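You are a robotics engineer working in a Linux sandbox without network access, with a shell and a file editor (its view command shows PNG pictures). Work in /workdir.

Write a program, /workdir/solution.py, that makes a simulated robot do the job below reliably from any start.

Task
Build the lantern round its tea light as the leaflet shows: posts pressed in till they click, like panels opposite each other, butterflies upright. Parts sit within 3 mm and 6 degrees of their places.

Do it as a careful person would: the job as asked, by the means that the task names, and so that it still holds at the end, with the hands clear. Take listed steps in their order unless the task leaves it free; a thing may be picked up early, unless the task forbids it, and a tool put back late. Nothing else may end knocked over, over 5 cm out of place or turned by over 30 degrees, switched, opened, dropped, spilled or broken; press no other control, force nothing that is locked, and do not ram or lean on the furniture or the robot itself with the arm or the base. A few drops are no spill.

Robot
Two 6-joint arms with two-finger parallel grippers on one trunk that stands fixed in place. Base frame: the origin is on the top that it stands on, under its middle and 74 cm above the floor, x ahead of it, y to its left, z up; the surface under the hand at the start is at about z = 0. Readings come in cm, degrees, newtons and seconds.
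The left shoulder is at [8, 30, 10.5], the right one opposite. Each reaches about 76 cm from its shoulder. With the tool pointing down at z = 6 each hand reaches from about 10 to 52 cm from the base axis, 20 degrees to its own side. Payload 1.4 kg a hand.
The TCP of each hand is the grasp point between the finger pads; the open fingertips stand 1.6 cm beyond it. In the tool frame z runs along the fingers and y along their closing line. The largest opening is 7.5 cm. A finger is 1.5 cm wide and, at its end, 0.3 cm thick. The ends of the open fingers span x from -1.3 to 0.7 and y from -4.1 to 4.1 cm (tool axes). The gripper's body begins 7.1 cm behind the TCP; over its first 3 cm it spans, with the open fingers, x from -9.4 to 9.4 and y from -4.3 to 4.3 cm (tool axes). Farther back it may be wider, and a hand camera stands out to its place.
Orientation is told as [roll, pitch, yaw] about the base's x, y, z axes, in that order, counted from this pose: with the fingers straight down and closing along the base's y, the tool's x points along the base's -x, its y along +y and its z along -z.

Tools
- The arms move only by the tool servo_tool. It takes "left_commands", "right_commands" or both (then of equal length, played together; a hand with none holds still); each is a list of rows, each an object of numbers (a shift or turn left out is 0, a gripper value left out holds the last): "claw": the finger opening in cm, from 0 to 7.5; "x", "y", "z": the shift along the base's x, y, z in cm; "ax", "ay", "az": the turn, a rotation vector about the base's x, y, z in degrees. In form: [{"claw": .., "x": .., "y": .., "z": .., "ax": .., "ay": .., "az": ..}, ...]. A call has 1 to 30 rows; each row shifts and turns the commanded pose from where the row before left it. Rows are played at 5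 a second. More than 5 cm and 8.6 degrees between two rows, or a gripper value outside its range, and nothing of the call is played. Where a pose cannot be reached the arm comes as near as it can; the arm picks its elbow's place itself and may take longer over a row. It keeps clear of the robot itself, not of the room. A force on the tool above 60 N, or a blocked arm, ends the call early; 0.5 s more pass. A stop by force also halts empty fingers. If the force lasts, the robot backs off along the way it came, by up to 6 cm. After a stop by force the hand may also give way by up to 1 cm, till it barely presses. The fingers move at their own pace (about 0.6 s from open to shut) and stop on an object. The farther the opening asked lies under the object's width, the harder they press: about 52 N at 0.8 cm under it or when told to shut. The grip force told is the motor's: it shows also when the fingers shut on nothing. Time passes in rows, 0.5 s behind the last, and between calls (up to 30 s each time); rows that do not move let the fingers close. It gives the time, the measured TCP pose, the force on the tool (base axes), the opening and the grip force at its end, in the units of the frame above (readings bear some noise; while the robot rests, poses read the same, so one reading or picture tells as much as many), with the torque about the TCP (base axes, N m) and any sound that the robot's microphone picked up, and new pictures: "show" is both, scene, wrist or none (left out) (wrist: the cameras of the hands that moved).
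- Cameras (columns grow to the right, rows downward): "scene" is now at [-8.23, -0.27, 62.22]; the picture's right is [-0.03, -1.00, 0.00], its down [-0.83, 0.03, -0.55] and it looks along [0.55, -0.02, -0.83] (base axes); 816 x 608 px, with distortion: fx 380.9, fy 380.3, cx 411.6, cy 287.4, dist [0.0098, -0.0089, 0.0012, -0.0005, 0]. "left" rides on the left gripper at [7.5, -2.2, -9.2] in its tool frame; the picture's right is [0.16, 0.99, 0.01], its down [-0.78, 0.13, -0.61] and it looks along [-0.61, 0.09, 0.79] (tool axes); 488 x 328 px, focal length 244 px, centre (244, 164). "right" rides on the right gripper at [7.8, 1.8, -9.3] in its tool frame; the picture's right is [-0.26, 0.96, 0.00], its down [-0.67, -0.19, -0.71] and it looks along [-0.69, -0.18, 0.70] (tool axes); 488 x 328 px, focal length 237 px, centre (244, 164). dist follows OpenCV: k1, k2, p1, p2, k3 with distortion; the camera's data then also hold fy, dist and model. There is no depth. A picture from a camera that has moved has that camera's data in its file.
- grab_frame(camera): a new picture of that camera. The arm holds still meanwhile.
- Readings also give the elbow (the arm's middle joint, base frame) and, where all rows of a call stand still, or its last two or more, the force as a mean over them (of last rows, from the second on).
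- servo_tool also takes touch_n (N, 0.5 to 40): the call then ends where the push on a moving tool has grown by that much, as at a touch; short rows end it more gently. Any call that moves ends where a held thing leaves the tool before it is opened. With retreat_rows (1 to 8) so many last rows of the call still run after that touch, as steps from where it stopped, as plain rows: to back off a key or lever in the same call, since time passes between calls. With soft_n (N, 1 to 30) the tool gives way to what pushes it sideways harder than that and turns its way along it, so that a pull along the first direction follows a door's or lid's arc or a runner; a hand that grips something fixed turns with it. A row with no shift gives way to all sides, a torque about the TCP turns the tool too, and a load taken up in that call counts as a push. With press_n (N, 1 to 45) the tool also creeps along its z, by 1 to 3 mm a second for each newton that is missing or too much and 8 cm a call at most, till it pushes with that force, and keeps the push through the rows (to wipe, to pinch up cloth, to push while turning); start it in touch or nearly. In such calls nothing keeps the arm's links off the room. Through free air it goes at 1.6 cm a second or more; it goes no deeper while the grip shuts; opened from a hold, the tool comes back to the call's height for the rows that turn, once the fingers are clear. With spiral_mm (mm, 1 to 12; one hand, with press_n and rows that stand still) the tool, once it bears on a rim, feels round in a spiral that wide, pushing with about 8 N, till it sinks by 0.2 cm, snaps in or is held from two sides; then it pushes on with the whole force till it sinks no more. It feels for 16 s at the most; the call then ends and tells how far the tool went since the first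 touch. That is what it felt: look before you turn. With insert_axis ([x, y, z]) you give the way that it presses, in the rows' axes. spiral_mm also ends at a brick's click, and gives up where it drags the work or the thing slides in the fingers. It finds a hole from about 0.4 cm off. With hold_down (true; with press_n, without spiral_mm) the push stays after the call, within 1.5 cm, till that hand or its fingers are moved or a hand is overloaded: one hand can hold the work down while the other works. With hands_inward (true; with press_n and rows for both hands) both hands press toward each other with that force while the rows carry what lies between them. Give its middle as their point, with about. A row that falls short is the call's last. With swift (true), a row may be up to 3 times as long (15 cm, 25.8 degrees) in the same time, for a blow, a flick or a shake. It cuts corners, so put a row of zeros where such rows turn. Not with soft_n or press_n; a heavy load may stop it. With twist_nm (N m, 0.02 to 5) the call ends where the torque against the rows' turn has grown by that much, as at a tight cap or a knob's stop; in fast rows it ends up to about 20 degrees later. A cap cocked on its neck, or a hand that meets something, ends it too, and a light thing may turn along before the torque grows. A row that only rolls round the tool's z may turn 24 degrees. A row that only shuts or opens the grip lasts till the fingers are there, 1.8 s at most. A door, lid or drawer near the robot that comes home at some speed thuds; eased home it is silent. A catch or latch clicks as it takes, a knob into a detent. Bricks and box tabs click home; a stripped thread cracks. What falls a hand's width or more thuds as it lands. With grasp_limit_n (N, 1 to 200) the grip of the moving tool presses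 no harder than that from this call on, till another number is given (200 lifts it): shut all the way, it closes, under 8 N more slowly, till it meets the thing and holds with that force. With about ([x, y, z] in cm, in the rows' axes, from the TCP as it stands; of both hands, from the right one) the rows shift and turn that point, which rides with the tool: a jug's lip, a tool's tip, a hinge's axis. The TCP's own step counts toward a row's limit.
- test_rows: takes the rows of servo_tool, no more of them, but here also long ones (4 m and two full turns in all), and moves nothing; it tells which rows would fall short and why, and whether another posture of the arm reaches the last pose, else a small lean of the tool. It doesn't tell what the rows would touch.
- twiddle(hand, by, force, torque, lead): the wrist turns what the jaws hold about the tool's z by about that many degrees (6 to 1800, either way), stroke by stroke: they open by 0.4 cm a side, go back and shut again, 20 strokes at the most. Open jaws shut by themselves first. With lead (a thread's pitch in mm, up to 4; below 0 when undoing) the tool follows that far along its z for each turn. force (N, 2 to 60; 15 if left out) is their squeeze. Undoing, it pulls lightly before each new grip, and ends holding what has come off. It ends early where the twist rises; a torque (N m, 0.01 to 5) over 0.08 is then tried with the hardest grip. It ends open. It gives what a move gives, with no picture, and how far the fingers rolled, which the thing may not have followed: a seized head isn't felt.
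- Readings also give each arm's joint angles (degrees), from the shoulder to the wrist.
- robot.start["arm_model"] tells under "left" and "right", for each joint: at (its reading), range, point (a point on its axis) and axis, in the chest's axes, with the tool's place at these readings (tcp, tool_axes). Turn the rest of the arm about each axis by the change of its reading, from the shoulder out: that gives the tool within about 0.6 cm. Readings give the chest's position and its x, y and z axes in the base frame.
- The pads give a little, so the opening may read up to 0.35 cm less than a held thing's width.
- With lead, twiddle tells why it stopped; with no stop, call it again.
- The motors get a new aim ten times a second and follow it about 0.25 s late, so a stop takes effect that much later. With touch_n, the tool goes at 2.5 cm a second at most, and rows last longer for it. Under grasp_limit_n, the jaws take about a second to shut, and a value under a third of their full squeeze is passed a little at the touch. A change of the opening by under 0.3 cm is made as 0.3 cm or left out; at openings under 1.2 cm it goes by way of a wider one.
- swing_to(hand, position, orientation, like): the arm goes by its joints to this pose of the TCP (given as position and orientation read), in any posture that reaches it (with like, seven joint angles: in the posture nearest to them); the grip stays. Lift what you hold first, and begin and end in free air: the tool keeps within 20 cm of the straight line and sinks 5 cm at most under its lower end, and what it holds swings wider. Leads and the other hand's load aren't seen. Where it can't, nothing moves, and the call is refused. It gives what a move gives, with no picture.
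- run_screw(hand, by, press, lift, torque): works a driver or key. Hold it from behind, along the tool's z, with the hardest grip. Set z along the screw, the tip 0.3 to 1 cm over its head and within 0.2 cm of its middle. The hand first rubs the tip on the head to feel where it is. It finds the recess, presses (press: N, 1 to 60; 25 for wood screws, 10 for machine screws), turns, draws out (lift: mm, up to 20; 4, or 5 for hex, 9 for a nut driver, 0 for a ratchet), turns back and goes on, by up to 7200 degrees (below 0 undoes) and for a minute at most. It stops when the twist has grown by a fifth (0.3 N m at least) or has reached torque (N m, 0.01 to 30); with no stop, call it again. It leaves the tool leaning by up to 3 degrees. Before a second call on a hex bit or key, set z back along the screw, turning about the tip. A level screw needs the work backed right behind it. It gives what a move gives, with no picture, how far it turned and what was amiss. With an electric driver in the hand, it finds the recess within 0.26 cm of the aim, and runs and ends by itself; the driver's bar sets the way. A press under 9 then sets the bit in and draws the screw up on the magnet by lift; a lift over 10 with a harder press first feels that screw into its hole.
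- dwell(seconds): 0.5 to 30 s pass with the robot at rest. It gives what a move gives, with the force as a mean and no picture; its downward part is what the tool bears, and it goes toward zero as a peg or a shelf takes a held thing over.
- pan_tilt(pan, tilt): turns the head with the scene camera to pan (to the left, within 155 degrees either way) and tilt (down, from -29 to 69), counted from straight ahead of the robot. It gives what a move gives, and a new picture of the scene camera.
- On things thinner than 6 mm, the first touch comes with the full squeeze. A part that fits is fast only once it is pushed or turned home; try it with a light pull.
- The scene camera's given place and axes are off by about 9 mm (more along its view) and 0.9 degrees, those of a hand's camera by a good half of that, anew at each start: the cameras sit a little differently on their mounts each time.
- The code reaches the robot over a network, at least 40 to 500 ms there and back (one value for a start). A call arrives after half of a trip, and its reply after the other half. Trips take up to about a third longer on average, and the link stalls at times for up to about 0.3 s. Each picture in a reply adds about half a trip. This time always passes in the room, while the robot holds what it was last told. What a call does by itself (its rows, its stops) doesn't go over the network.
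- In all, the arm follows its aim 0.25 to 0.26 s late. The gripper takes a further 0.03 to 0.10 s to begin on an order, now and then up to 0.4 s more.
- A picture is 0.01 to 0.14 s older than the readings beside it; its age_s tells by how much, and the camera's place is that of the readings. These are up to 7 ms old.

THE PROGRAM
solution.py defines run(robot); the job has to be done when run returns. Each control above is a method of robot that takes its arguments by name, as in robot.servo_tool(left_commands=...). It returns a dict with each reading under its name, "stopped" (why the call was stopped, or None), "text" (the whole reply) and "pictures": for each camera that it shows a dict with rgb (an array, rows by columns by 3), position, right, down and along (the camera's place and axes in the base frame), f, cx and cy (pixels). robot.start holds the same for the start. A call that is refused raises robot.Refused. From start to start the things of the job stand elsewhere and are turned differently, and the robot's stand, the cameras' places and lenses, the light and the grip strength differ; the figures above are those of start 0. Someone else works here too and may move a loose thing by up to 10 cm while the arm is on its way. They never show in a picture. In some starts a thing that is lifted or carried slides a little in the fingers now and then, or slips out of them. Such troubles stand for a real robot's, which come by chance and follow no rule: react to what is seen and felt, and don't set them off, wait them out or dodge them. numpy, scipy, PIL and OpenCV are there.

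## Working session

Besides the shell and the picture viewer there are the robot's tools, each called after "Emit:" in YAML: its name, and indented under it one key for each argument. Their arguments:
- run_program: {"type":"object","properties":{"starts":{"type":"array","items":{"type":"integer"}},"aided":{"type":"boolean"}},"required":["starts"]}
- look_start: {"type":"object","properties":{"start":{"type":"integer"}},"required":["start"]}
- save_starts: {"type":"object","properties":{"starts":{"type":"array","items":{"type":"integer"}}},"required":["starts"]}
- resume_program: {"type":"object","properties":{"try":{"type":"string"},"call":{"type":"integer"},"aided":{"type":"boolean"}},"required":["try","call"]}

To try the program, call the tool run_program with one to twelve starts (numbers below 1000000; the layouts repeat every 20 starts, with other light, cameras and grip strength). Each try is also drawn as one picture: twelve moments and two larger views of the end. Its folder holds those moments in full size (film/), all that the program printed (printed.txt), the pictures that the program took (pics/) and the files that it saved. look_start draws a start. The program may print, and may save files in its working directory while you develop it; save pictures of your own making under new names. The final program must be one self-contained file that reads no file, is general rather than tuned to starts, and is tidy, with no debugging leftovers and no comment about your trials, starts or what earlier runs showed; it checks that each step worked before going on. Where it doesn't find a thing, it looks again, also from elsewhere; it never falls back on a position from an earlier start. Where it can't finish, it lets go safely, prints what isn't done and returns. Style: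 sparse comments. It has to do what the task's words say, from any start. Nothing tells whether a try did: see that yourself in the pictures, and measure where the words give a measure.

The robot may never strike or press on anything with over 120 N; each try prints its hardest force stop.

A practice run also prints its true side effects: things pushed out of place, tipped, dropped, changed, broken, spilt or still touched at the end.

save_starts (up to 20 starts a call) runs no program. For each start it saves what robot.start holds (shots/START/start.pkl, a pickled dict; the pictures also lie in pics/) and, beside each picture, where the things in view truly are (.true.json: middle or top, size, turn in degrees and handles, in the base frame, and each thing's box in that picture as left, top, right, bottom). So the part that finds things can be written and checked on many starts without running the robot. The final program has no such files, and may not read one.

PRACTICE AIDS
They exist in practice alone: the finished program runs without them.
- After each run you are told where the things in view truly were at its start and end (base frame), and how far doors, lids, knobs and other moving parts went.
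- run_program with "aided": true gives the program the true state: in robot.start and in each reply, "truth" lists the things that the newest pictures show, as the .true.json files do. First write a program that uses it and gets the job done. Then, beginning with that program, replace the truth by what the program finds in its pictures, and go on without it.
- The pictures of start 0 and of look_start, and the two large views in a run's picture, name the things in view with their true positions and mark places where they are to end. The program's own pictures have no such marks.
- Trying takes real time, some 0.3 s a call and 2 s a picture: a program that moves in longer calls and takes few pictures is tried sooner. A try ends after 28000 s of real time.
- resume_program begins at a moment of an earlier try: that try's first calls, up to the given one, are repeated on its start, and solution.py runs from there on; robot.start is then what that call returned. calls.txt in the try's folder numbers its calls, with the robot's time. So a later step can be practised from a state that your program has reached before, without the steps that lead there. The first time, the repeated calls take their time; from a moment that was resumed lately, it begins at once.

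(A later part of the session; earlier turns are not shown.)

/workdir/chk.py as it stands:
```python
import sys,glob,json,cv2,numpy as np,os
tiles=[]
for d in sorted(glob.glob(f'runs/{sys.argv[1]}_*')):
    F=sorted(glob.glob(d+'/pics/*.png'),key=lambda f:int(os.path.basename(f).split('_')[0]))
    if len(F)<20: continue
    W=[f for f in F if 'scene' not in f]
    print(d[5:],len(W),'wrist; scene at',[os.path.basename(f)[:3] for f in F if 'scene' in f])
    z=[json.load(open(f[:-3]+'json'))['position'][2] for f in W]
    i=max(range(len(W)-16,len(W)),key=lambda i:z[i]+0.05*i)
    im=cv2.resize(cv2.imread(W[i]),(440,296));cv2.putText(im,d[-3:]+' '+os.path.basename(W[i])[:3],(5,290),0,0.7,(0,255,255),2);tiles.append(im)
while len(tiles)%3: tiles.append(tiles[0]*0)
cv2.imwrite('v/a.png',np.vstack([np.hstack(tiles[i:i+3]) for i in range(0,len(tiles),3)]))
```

View /workdir/v/a.png

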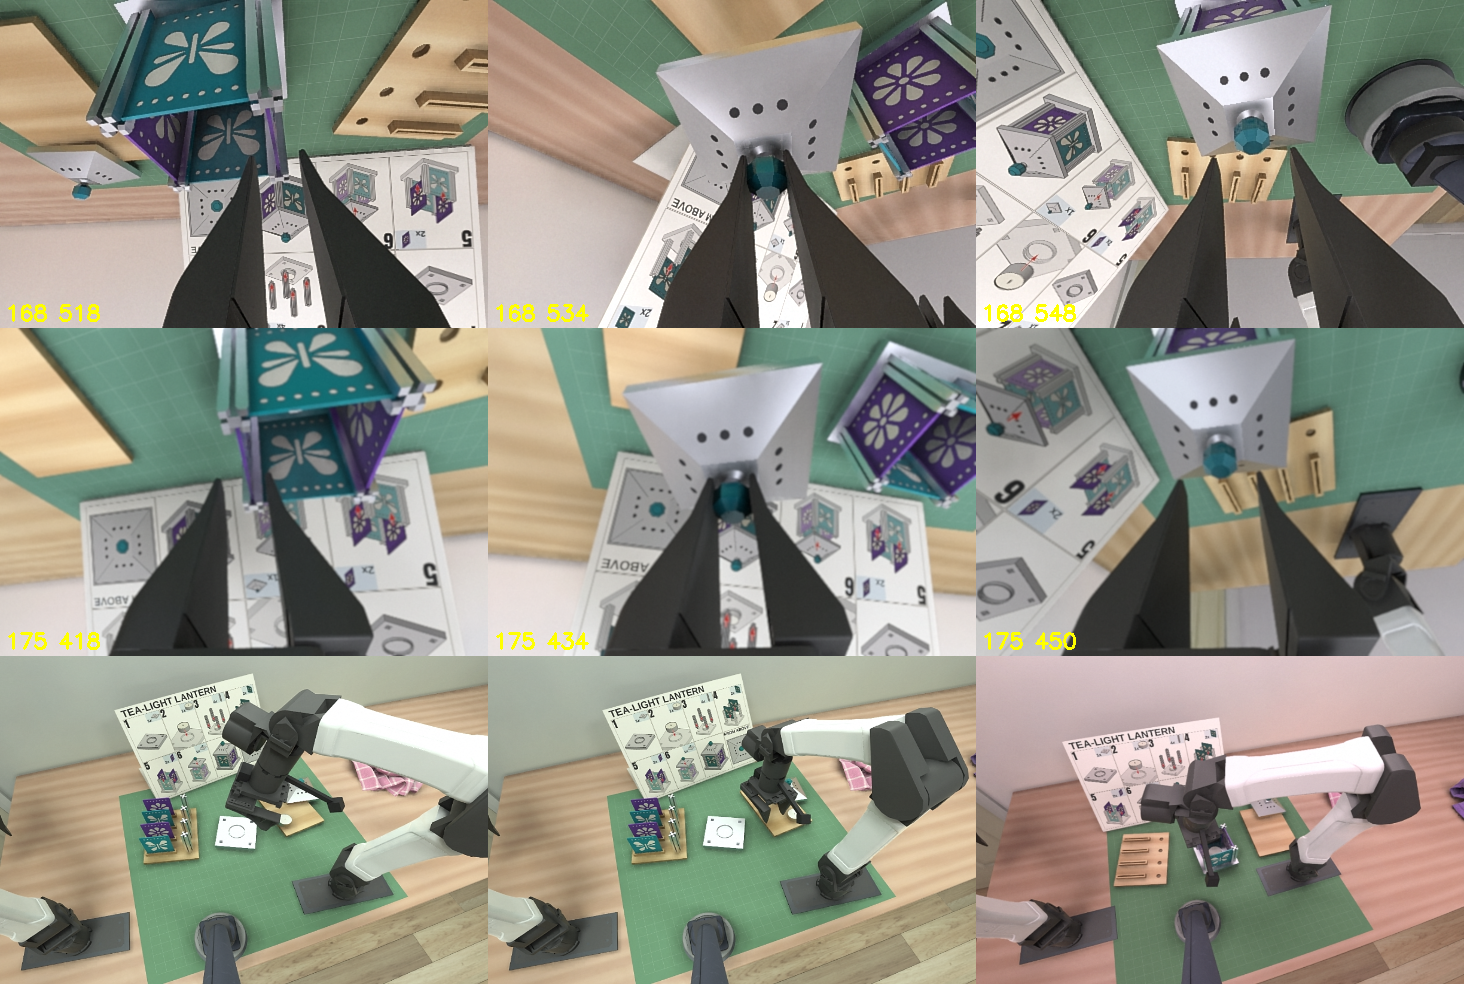

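Emit:
run_program:
  starts: [180,181,182,183,184,185,186,187,199,219]

```text
start 180: the program ran to its end; ended at 904 s after 475 calls; force stops 0; side effects: none; picture: runs/046_start180/film.png
truly, at the start (base frame, cm): square lantern base middle [24.5, -2.5, 0.9], turned -96.0 degrees; teal butterfly panel middle [24.1, 19.4, 5.1], turned -92.0 degrees; purple flower panel middle [28.1, 19.3, 5.1], turned -92.0 degrees; teal butterfly panel middle [32.1, 19.2, 5.1], turned -92.0 degrees; purple flower panel middle [36.1, 19.0, 5.1], turned -92.0 degrees; white wax tea light middle [24.7, -16.5, 1.8], turned 24.0 degrees; lantern roof middle [31.1, -28.0, 3.7], turned -120.0 degrees; grooved post middle [23.6, 12.6, 5.1], turned 153.0 degrees; grooved post middle [27.6, 12.4, 5.1], turned 121.0 degrees; grooved post middle [31.6, 12.3, 5.1], turned -52.0 degrees; grooved post middle [35.7, 12.2, 5.1], turned -61.0 degrees; roof board middle [28.1, -21.5, 0.5], turned -102.0 degrees; panel rack middle [29.8, 16.9, 1.1], turned -92.0 degrees; lantern leaflet middle [57.0, -8.5, 13.1], turned -94.0 degrees; pink napkin middle [27.9, -54.4, 1.5], its own corners [[23.9, -57.2, 0.0], [19.1, -50.8, 0.0], [25.0, -43.2, 0.0], [38.3, -63.8, 0.0]], 32% lying open
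truly, at the end (base frame, cm): square lantern base middle [24.5, -2.6, 0.9], turned -95.0 degrees; teal butterfly panel middle [28.1, -2.9, 5.5], turned -95.0 degrees; purple flower panel middle [24.2, -6.2, 5.5], turned -5.0 degrees; teal butterfly panel middle [20.9, -2.2, 5.5], turned -95.0 degrees; purple flower panel middle [24.8, 1.0, 5.5], turned -5.0 degrees; lantern roof middle [24.5, -2.6, 12.0], turned -5.0 degrees; grooved post middle [27.8, -6.5, 5.2], turned 174.0 degrees; grooved post middle [20.6, -5.9, 5.2], turned 176.0 degrees; grooved post middle [21.2, 1.4, 5.2], turned -95.0 degrees; grooved post middle [28.4, 0.7, 5.2], turned 175.0 degrees; pink napkin middle [27.9, -54.4, 1.5], its own corners [[23.9, -57.2, 0.0], [19.1, -50.8, 0.0], [25.0, -43.2, 0.0], [38.3, -63.8, 0.0]], 32% lying open; roof board middle [28.1, -21.5, 0.5], turned -102.0 degrees; panel rack middle [29.8, 16.9, 1.1], turned -92.0 degrees
The lantern is built.

start 181: the program ran to its end; ended at 909 s after 484 calls; force stops 0; side effects: none; picture: runs/046_start181/film.png
truly, at the start (base frame, cm): square lantern base middle [20.6, -10.6, 0.5], turned -15.0 degrees; teal butterfly panel middle [11.7, 13.4, 4.7], turned -78.0 degrees; purple flower panel middle [15.4, 14.2, 4.7], turned -78.0 degrees; teal butterfly panel middle [19.6, 15.0, 4.7], turned -78.0 degrees; purple flower panel middle [23.3, 15.8, 4.7], turned -78.0 degrees; white wax tea light middle [22.8, -21.6, 1.3], turned 20.0 degrees; lantern roof middle [33.3, -29.6, 3.2], turned -41.0 degrees; grooved post middle [12.9, 6.6, 4.7], turned -64.0 degrees; grooved post middle [16.8, 7.4, 4.7], turned 140.0 degrees; grooved post middle [20.8, 8.3, 4.7], turned -144.0 degrees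; grooved post middle [24.7, 9.1, 4.7], turned 130.0 degrees; roof board middle [27.5, -26.1, 0.1], turned -85.0 degrees; lantern leaflet middle [47.2, -4.5, 11.9], turned -72.0 degrees; panel rack middle [17.9, 12.3, 0.7], turned -78.0 degrees; pink napkin middle [37.7, -57.1, 1.1], its own corners [[34.7, -61.0, -0.4], [28.2, -56.2, -0.4], [31.6, -47.2, -0.4], [50.4, -63.1, -0.4]], 32% lying open
truly, at the end (base frame, cm): square lantern base middle [14.1, -16.7, 0.5], turned -42.0 degrees; teal butterfly panel middle [16.8, -19.1, 5.1], turned -132.0 degrees; purple flower panel middle [21.7, -4.3, 6.5], turned -41.0 degrees; teal butterfly panel middle [11.4, -14.2, 5.1], turned -132.0 degrees; purple flower panel middle [16.4, -14.0, 5.1], turned -42.0 degrees; white wax tea light middle [14.1, -16.7, 1.7], turned 13.0 degrees; lantern roof middle [33.2, -29.7, 3.2], turned -41.0 degrees; grooved post middle [13.8, -11.6, 4.8], turned -132.0 degrees; grooved post middle [8.9, -16.9, 4.8], turned 48.0 degrees; grooved post middle [19.2, -16.5, 4.8], turned -132.0 degrees; grooved post middle [14.3, -21.8, 4.8], turned 138.0 degrees; roof board middle [27.5, -26.2, 0.1], turned -86.0 degrees; pink napkin middle [37.7, -57.1, 1.1], its own corners [[34.7, -61.0, -0.4], [28.2, -56.2, -0.4], [31.6, -47.2, -0.4], [50.4, -63.1, -0.4]], 32% lying open; lantern leaflet middle [39.2, -19.5, 5.9], turned -56.0 degrees; panel rack middle [24.6, -5.4, 2.6], turned -41.0 degrees
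Stopped: the purple panel is no longer where it was. Not built in: purple panel, roof.

start 182: the program ran to its end; ended at 1051 s after 450 calls; force stops 0; side effects: none; picture: runs/046_start182/film.png
truly, at the start (base frame, cm): square lantern base middle [28.0, -1.0, 0.9], turned 39.0 degrees; teal butterfly panel middle [27.2, 18.2, 5.0], turned -91.0 degrees; purple flower panel middle [23.3, 18.3, 5.0], turned -91.0 degrees; teal butterfly panel middle [31.2, 18.1, 5.0], turned -91.0 degrees; purple flower panel middle [35.3, 18.0, 5.0], turned -91.0 degrees; white wax tea light middle [25.4, -19.1, 1.7], turned 39.0 degrees; lantern roof middle [37.4, -16.6, 3.3], turned 100.0 degrees; grooved post middle [23.1, 11.5, 5.0], turned -94.0 degrees; grooved post middle [27.1, 11.4, 5.0], turned -59.0 degrees; grooved post middle [31.0, 11.3, 5.0], turned -107.0 degrees; grooved post middle [35.0, 11.2, 5.0], turned -66.0 degrees; roof board middle [29.5, -22.5, 0.4], turned -87.0 degrees; panel rack middle [29.1, 15.9, 1.0], turned -91.0 degrees; lantern leaflet middle [52.9, 6.1, 12.6], turned -88.0 degrees; pink napkin middle [33.1, -55.3, 1.5], its own corners [[29.3, -58.4, 0.0], [24.0, -52.4, 0.0], [29.2, -44.3, 0.0], [44.2, -63.8, 0.0]], 32% lying open
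truly, at the end (base frame, cm): square lantern base middle [28.1, -1.0, 0.9], turned 39.0 degrees; teal butterfly panel middle [25.2, -3.3, 5.4], turned -51.0 degrees; purple flower panel middle [30.3, -3.9, 5.4], turned -141.0 degrees; teal butterfly panel middle [30.8, 1.3, 5.4], turned -51.0 degrees; purple flower panel middle [25.8, 1.7, 5.4], turned -141.0 degrees; lantern roof middle [28.1, -1.1, 11.7], turned 129.0 degrees; grooved post middle [33.1, -1.6, 5.1], turned -141.0 degrees; grooved post middle [27.5, -6.1, 5.1], turned 39.0 degrees; grooved post middle [23.0, -0.5, 5.1], turned -141.0 degrees; grooved post middle [28.6, 4.0, 5.1], turned -141.0 degrees; pink napkin middle [33.1, -55.3, 1.5], its own corners [[29.3, -58.4, 0.0], [24.0, -52.4, 0.0], [29.2, -44.3, 0.0], [44.2, -63.8, 0.0]], 32% lying open; roof board middle [29.5, -22.5, 0.4], turned -87.0 degrees; panel rack middle [29.2, 15.8, 1.0], turned -91.0 degrees
The lantern is built.

start 183: the program ran to its end; ended at 954 s after 458 calls; force stops 0; side effects: none; picture: runs/046_start183/film.png
truly, at the start (base frame, cm): square lantern base middle [22.8, -1.1, 0.4], turned 16.0 degrees; teal butterfly panel middle [18.6, 18.3, 4.6], turned -78.0 degrees; purple flower panel middle [22.6, 19.1, 4.6], turned -78.0 degrees; teal butterfly panel middle [26.3, 19.9, 4.6], turned -78.0 degrees; purple flower panel middle [30.5, 20.7, 4.6], turned -78.0 degrees; white wax tea light middle [38.5, -26.0, 1.2], turned 57.0 degrees; lantern roof middle [35.7, -16.4, 3.1], turned 5.0 degrees; grooved post middle [19.8, 11.4, 4.6], turned -148.0 degrees; grooved post middle [23.7, 12.3, 4.6], turned -155.0 degrees; grooved post middle [27.7, 13.1, 4.6], turned 179.0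 degrees; grooved post middle [31.7, 13.9, 4.6], turned 11.0 degrees; roof board middle [31.8, -22.4, -0.1], turned -80.0 degrees; panel rack middle [24.8, 17.2, 0.5], turned -78.0 degrees; pink napkin middle [44.2, -53.1, 1.0], its own corners [[41.1, -56.9, -0.5], [34.7, -52.1, -0.5], [38.2, -43.2, -0.5], [56.8, -59.1, -0.5]], 32% lying open; lantern leaflet middle [56.1, -4.5, 12.3], turned -82.0 degrees
truly, at the end (base frame, cm): square lantern base middle [22.8, -1.2, 0.4], turned 16.0 degrees; teal butterfly panel middle [23.8, -4.7, 5.0], turned -164.0 degrees; purple flower panel middle [26.3, -0.1, 5.0], turned -74.0 degrees; teal butterfly panel middle [21.8, 2.4, 5.0], turned 16.0 degrees; purple flower panel middle [19.2, -2.1, 5.0], turned -74.0 degrees; lantern roof middle [22.8, -1.2, 11.5], turned 16.0 degrees; grooved post middle [27.3, -3.7, 4.7], turned -74.0 degrees; grooved post middle [18.3, 1.4, 4.7], turned -164.0 degrees; grooved post middle [25.3, 3.4, 4.7], turned 106.0 degrees; grooved post middle [20.3, -5.7, 4.7], turned -74.0 degrees; pink napkin middle [44.2, -53.1, 1.0], its own corners [[41.1, -56.9, -0.5], [34.7, -52.1, -0.5], [38.2, -43.2, -0.5], [56.8, -59.1, -0.5]], 32% lying open; roof board middle [31.8, -22.4, -0.1], turned -80.0 degrees; panel rack middle [24.7, 17.2, 0.5], turned -78.0 degrees
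The lantern is built.

start 184: the program ran to its end; ended at 881 s after 402 calls; force stops 0; side effects: none; picture: runs/046_start184/film.png
truly, at the start (base frame, cm): square lantern base middle [25.4, 0.4, 0.1], turned 99.0 degrees; teal butterfly panel middle [28.0, 20.4, 4.3], turned -113.0 degrees; purple flower panel middle [31.7, 18.9, 4.3], turned -113.0 degrees; teal butterfly panel middle [35.4, 17.3, 4.3], turned -113.0 degrees; purple flower panel middle [39.1, 15.8, 4.3], turned -113.0 degrees; white wax tea light middle [21.9, -18.1, 1.0], turned 58.0 degrees; lantern roof middle [33.6, -14.8, 2.6], turned 121.0 degrees; grooved post middle [25.1, 14.1, 4.3], turned 115.0 degrees; grooved post middle [28.9, 12.6, 4.3], turned 72.0 degrees; grooved post middle [32.6, 11.0, 4.3], turned -178.0 degrees; grooved post middle [36.3, 9.5, 4.3], turned -19.0 degrees; panel rack middle [32.5, 16.0, 0.3], turned -113.0 degrees; roof board middle [26.7, -20.3, -0.3], turned -91.0 degrees; lantern leaflet middle [55.0, -4.3, 12.1], turned -104.0 degrees; pink napkin middle [22.0, -53.2, 0.7], its own corners [[17.8, -55.5, -0.8], [13.7, -48.6, -0.8], [20.4, -41.7, -0.8], [31.4, -63.7, -0.8]], 32% lying open
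truly, at the end (base frame, cm): square lantern base middle [25.4, 0.3, 0.1], turned 99.0 degrees; teal butterfly panel middle [26.1, -3.3, 4.7], turned 9.0 degrees; purple flower panel middle [29.0, 0.9, 4.7], turned 100.0 degrees; teal butterfly panel middle [24.8, 3.9, 4.7], turned 9.0 degrees; purple flower panel middle [21.9, -0.3, 4.7], turned 99.0 degrees; lantern roof middle [25.5, 0.3, 11.2], turned -171.0 degrees; grooved post middle [28.5, 4.5, 4.4], turned 99.0 degrees; grooved post middle [29.6, -2.7, 4.4], turned 10.0 degrees; grooved post middle [21.3, 3.3, 4.4], turned 99.0 degrees; grooved post middle [22.4, -3.9, 4.4], turned -81.0 degrees; pink napkin middle [22.0, -53.2, 0.7], its own corners [[17.8, -55.5, -0.8], [13.7, -48.6, -0.8], [20.4, -41.7, -0.8], [31.4, -63.7, -0.8]], 32% lying open; roof board middle [26.7, -20.3, -0.3], turned -91.0 degrees; panel rack middle [32.5, 16.0, 0.3], turned -113.0 degrees
The lantern is built.

start 185: the program ran to its end; ended at 877 s after 496 calls; force stops 0; side effects: none; picture: runs/046_start185/film.png
truly, at the start (base frame, cm): square lantern base middle [20.5, -12.8, 0.3], turned 77.0 degrees; teal butterfly panel middle [22.3, 12.7, 4.4], turned -99.0 degrees; purple flower panel middle [25.7, 12.2, 4.4], turned -99.0 degrees; teal butterfly panel middle [29.8, 11.6, 4.4], turned -99.0 degrees; purple flower panel middle [33.6, 11.0, 4.4], turned -99.0 degrees; white wax tea light middle [14.5, -29.9, 1.3], turned -19.0 degrees; lantern roof middle [26.3, -34.0, 3.2], turned 91.0 degrees; grooved post middle [21.1, 6.2, 4.4], turned 178.0 degrees; grooved post middle [24.9, 5.6, 4.4], turned -12.0 degrees; grooved post middle [28.7, 5.0, 4.4], turned -161.0 degrees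; grooved post middle [32.6, 4.4, 4.4], turned -116.0 degrees; roof board middle [22.1, -29.5, 0.0], turned -97.0 degrees; lantern leaflet middle [51.9, -9.6, 12.6], turned -95.0 degrees; panel rack middle [27.5, 9.7, 0.5], turned -99.0 degrees; pink napkin middle [20.7, -61.1, 1.0], its own corners [[16.5, -63.6, -0.5], [12.2, -56.8, -0.5], [18.7, -49.7, -0.5], [30.3, -71.3, -0.5]], 32% lying open
truly, at the end (base frame, cm): square lantern base middle [20.5, -12.8, 0.3], turned 76.0 degrees; purple flower panel middle [17.0, -12.0, 4.8], turned -104.0 degrees; lantern roof middle [20.5, -12.8, 11.1], turned 165.0 degrees; grooved post middle [16.2, -15.3, 4.5], turned 165.0 degrees; grooved post middle [17.9, -8.5, 4.5], turned -104.0 degrees; roof board middle [22.1, -29.5, 0.0], turned -97.0 degrees; pink napkin middle [20.7, -61.1, 1.0], its own corners [[16.5, -63.6, -0.5], [12.2, -56.8, -0.5], [18.7, -49.7, -0.5], [30.3, -71.3, -0.5]], 32% lying open; panel rack middle [27.5, 9.7, 0.5], turned -99.0 degrees; lantern leaflet middle [51.9, -9.6, 12.6], turned -95.0 degrees
The lantern is built.

start 186: the program ran to its end; ended at 959 s after 466 calls; force stops 0; side effects: none; picture: runs/046_start186/film.png
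truly, at the start (base frame, cm): square lantern base middle [22.6, -3.8, 0.0], turned -51.0 degrees; teal butterfly panel middle [22.8, 16.1, 4.1], turned -103.0 degrees; purple flower panel middle [26.6, 15.2, 4.1], turned -103.0 degrees; teal butterfly panel middle [30.4, 14.3, 4.1], turned -103.0 degrees; purple flower panel middle [34.1, 13.4, 4.1], turned -103.0 degrees; white wax tea light middle [15.8, -15.4, 0.9], turned 29.0 degrees; lantern roof middle [25.7, -18.8, 2.7], turned 25.0 degrees; grooved post middle [21.1, 9.7, 4.1], turned 86.0 degrees; grooved post middle [24.8, 8.8, 4.1], turned 93.0 degrees; grooved post middle [28.6, 7.9, 4.1], turned 140.0 degrees; grooved post middle [32.4, 7.0, 4.1], turned 82.0 degrees; roof board middle [22.7, -18.8, -0.4], turned -87.0 degrees; lantern leaflet middle [48.2, -16.4, 11.8], turned -97.0 degrees; panel rack middle [27.8, 12.7, 0.2], turned -103.0 degrees; pink napkin middle [15.8, -55.1, 0.7], its own corners [[11.4, -57.2, -0.8], [7.7, -50.1, -0.8], [14.7, -43.6, -0.8], [24.6, -66.1, -0.8]], 32% lying open
truly, at the end (base frame, cm): square lantern base middle [22.6, -3.8, 0.0], turned -51.0 degrees; teal butterfly panel middle [20.3, -1.1, 4.5], turned -141.0 degrees; purple flower panel middle [19.8, -6.1, 4.5], turned -51.0 degrees; teal butterfly panel middle [24.8, -6.6, 4.5], turned -141.0 degrees; purple flower panel middle [25.3, -1.6, 4.5], turned -51.0 degrees; white wax tea light middle [22.6, -3.8, 1.2], turned 48.0 degrees; lantern roof middle [22.5, -3.8, 10.8], turned 39.0 degrees; grooved post middle [27.5, -4.3, 4.2], turned 129.0 degrees; grooved post middle [22.1, -8.8, 4.2], turned 129.0 degrees; grooved post middle [17.6, -3.3, 4.2], turned -141.0 degrees; grooved post middle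 [23.1, 1.1, 4.2], turned 39.0 degrees; pink napkin middle [15.8, -55.1, 0.7], its own corners [[11.4, -57.2, -0.8], [7.7, -50.1, -0.8], [14.7, -43.6, -0.8], [24.6, -66.1, -0.8]], 32% lying open; roof board middle [22.7, -18.8, -0.4], turned -87.0 degrees; panel rack middle [27.5, 12.7, 0.2], turned -103.0 degrees; lantern leaflet middle [48.2, -16.4, 11.8], turned -97.0 degrees
The lantern is built.

start 187: the program ran to its end; ended at 932 s after 478 calls; force stops 0; side effects: none; picture: runs/046_start187/film.png
truly, at the start (base frame, cm): square lantern base middle [30.5, -13.5, 0.6], turned 11.0 degrees; teal butterfly panel middle [28.7, 10.4, 4.7], turned -114.0 degrees; purple flower panel middle [32.5, 8.8, 4.7], turned -114.0 degrees; teal butterfly panel middle [36.1, 7.2, 4.7], turned -114.0 degrees; purple flower panel middle [39.6, 5.6, 4.7], turned -114.0 degrees; white wax tea light middle [23.4, -27.6, 1.4], turned -126.0 degrees; lantern roof middle [34.0, -30.5, 3.3], turned -141.0 degrees; grooved post middle [26.2, 4.2, 4.7], turned 130.0 degrees; grooved post middle [29.8, 2.6, 4.7], turned -154.0 degrees; grooved post middle [33.3, 1.1, 4.7], turned -83.0 degrees; grooved post middle [36.9, -0.5, 4.7], turned 36.0 degrees; roof board middle [29.0, -29.6, 0.2], turned -99.0 degrees; lantern leaflet middle [58.2, -15.1, 12.1], turned -92.0 degrees; panel rack middle [33.4, 6.0, 0.8], turned -114.0 degrees; pink napkin middle [26.6, -64.2, 1.2], its own corners [[22.4, -66.7, -0.3], [18.0, -60.0, -0.3], [24.4, -52.8, -0.3], [36.3, -74.3, -0.3]], 32% lying open
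truly, at the end (base frame, cm): square lantern base middle [30.6, -13.5, 0.6], turned 12.0 degrees; purple flower panel middle [29.9, -10.1, 5.1], turned -168.0 degrees; teal butterfly panel middle [27.2, -14.3, 5.1], turned -78.0 degrees; lantern roof middle [30.7, -13.5, 11.4], turned -168.0 degrees; grooved post middle [27.9, -17.7, 4.8], turned 102.0 degrees; grooved post middle [33.3, -9.3, 4.8], turned -77.0 degrees; grooved post middle [26.4, -10.8, 4.8], turned 13.0 degrees; roof board middle [29.0, -29.6, 0.2], turned -99.0 degrees; pink napkin middle [26.6, -64.2, 1.2], its own corners [[22.4, -66.7, -0.3], [18.0, -60.0, -0.3], [24.4, -52.8, -0.3], [36.3, -74.3, -0.3]], 32% lying open; panel rack middle [33.4, 5.9, 0.8], turned -114.0 degrees
The lantern is built.

start 199: the program ran to its end; ended at 1011 s after 535 calls; force stops 0; side effects: none; picture: runs/046_start199/film.png
truly, at the start (base frame, cm): square lantern base middle [25.6, -2.0, 0.1], turned 131.0 degrees; teal butterfly panel middle [23.1, 17.2, 4.3], turned -104.0 degrees; purple flower panel middle [26.9, 16.3, 4.3], turned -104.0 degrees; teal butterfly panel middle [30.7, 15.4, 4.3], turned -104.0 degrees; purple flower panel middle [34.6, 14.4, 4.3], turned -104.0 degrees; white wax tea light middle [18.2, -26.8, 1.0], turned 145.0 degrees; lantern roof middle [28.8, -24.0, 2.9], turned 83.0 degrees; grooved post middle [21.3, 10.7, 4.3], turned 98.0 degrees; grooved post middle [25.1, 9.8, 4.3], turned 78.0 degrees; grooved post middle [28.9, 8.9, 4.3], turned -176.0 degrees; grooved post middle [32.7, 7.9, 4.3], turned -74.0 degrees; lantern leaflet middle [48.8, -8.5, 12.3], turned -94.0 degrees; roof board middle [25.5, -23.7, -0.3], turned -97.0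 degrees; panel rack middle [28.1, 13.7, 0.3], turned -104.0 degrees; pink napkin middle [21.5, -56.6, 0.8], its own corners [[17.3, -59.1, -0.8], [13.0, -52.3, -0.8], [19.4, -45.2, -0.8], [31.2, -66.8, -0.8]], 32% lying open
truly, at the end (base frame, cm): square lantern base middle [25.6, -2.0, 0.1], turned 131.0 degrees; teal butterfly panel middle [27.9, -4.7, 4.6], turned -139.0 degrees; purple flower panel middle [22.9, -4.3, 4.6], turned -49.0 degrees; teal butterfly panel middle [23.2, 0.7, 4.6], turned -139.0 degrees; purple flower panel middle [28.3, 0.4, 4.6], turned -49.0 degrees; lantern roof middle [25.7, -2.0, 11.0], turned 131.0 degrees; grooved post middle [25.3, -7.0, 4.3], turned 131.0 degrees; grooved post middle [30.6, -2.4, 4.3], turned 41.0 degrees; grooved post middle [20.6, -1.7, 4.3], turned -139.0 degrees; grooved post middle [26.0, 3.0, 4.3], turned -139.0 degrees; pink napkin middle [21.5, -56.6, 0.8], its own corners [[17.3, -59.1, -0.8], [13.0, -52.3, -0.8], [19.4, -45.2, -0.8], [31.2, -66.8, -0.8]], 32% lying open; roof board middle [25.5, -23.7, -0.3], turned -97.0 degrees; panel rack middle [28.1, 13.7, 0.3], turned -104.0 degrees; lantern leaflet middle [48.8, -8.5, 12.3], turned -94.0 degrees
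The lantern is built.

start 219: the program ran to its end; ended at 898 s after 472 calls; force stops 0; side effects: none; picture: runs/046_start219/film.png
truly, at the start (base frame, cm): square lantern base middle [25.6, -2.0, 0.1], turned 131.0 degrees; teal butterfly panel middle [22.9, 17.3, 4.3], turned -104.0 degrees; purple flower panel middle [26.9, 16.3, 4.3], turned -104.0 degrees; teal butterfly panel middle [30.5, 15.4, 4.3], turned -104.0 degrees; purple flower panel middle [34.6, 14.4, 4.3], turned -104.0 degrees; white wax tea light middle [18.2, -26.8, 1.0], turned 145.0 degrees; lantern roof middle [28.8, -24.0, 2.9], turned 83.0 degrees; grooved post middle [21.3, 10.7, 4.3], turned 98.0 degrees; grooved post middle [25.1, 9.8, 4.3], turned 78.0 degrees; grooved post middle [28.9, 8.9, 4.3], turned -176.0 degrees; grooved post middle [32.7, 7.9, 4.3], turned -74.0 degrees; lantern leaflet middle [51.7, -9.1, 12.3], turned -85.0 degrees; roof board middle [25.5, -23.7, -0.3], turned -97.0 degrees; panel rack middle [28.1, 13.7, 0.3], turned -104.0 degrees; pink napkin middle [21.5, -56.6, 0.8], its own corners [[17.3, -59.1, -0.8], [13.0, -52.3, -0.8], [19.4, -45.2, -0.8], [31.2, -66.8, -0.8]], 32% lying open
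truly, at the end (base frame, cm): square lantern base middle [25.6, -2.0, 0.1], turned 131.0 degrees; teal butterfly panel middle [27.9, -4.7, 4.6], turned -139.0 degrees; purple flower panel middle [22.9, -4.3, 4.6], turned -49.0 degrees; teal butterfly panel middle [23.2, 0.7, 4.6], turned -139.0 degrees; purple flower panel middle [28.2, 0.4, 4.6], turned -49.0 degrees; lantern roof middle [25.5, -2.1, 11.0], turned 131.0 degrees; grooved post middle [25.9, 3.0, 4.3], turned 131.0 degrees; grooved post middle [30.6, -2.3, 4.3], turned 41.0 degrees; grooved post middle [20.6, -1.7, 4.3], turned -139.0 degrees; grooved post middle [25.3, -7.0, 4.3], turned -139.0 degrees; pink napkin middle [21.5, -56.6, 0.8], its own corners [[17.3, -59.1, -0.8], [13.0, -52.3, -0.8], [19.4, -45.2, -0.8], [31.2, -66.8, -0.8]], 32% lying open; roof board middle [25.5, -23.7, -0.3], turned -97.0 degrees; panel rack middle [28.1, 13.7, 0.3], turned -104.0 degrees; lantern leaflet middle [51.7, -9.1, 12.3], turned -85.0 degrees
The lantern is built.
```

View /workdir/runs/046_start181/film.png

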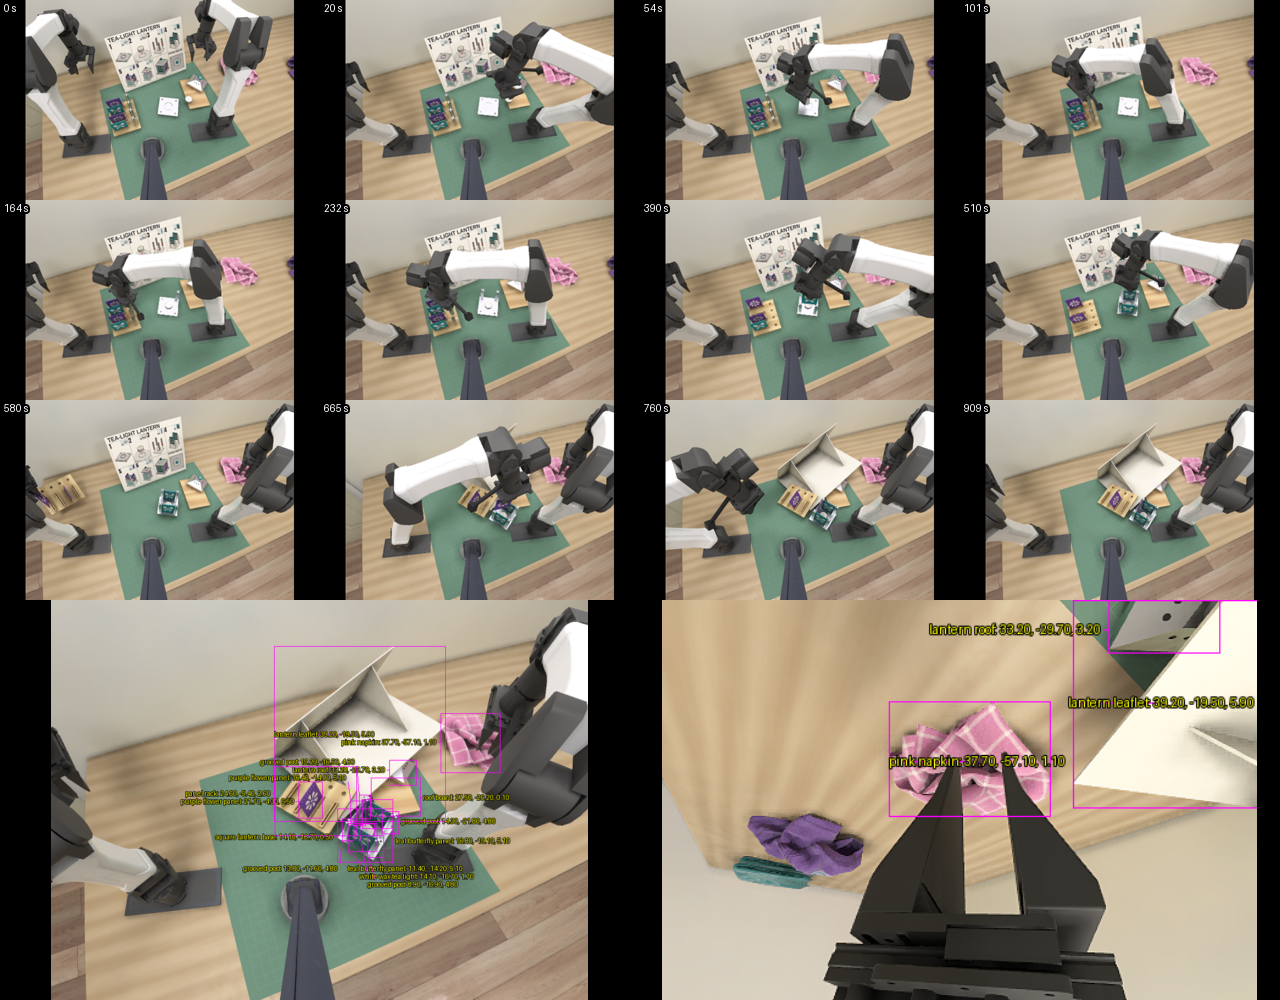

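```bash
cd /workdir && ls runs/046_start181/pics/*.png | sed 's#.*/##; s/.png//' | tail -50 | tr '\n' ' '; python3 chk.py 046
```

```text
348_left 349_scene 353_scene 356_left 357_scene 360_scene 363_left 365_left 372_left 379_left 384_left 390_left 393_left 398_left 401_left 417_left 419_left 435_left 441_left 445_left 447_left 458_left 461_left 462_scene 464_left 466_left 469_left 471_left 474_left 476_left 479_left 482_left 486_left 488_left 491_left 493_left 496_left 498_left 502_left 505_left 509_left 511_left 514_left 516_left 519_left 521_left 524_left 526_left 530_left 533_left 046_start180 107 wrist; scene at ['000', '001', '004', '005', '006', '007', '024', '482', '507', '511', '517', '520']
046_start181 122 wrist; scene at ['000', '001', '004', '005', '006', '007', '024', '349', '353', '357', '360', '462']
046_start182 105 wrist; scene at ['000', '001', '004', '005', '006', '007', '024', '461', '482', '489', '492']
046_start183 106 wrist; scene at ['000', '001', '004', '005', '006', '007', '024', '476']
046_start184 102 wrist; scene at ['000', '001', '004', '005', '006', '007', '024', '416', '434', '441', '444']
046_start185 114 wrist; scene at ['000', '001', '004', '005', '006', '007', '024', '519', '534', '539']
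046_start186 101 wrist; scene at ['000', '001', '004', '005', '006', '007', '024', '484']
046_start187 103 wrist; scene at ['000', '001', '004', '005', '006', '007', '024', '490', '507']
046_start199 109 wrist; scene at ['000', '001', '004', '005', '006', '007', '023', '551']
046_start219 102 wrist; scene at ['000', '001', '004', '005', '006', '007', '023', '485', '504', '509', '512']
```

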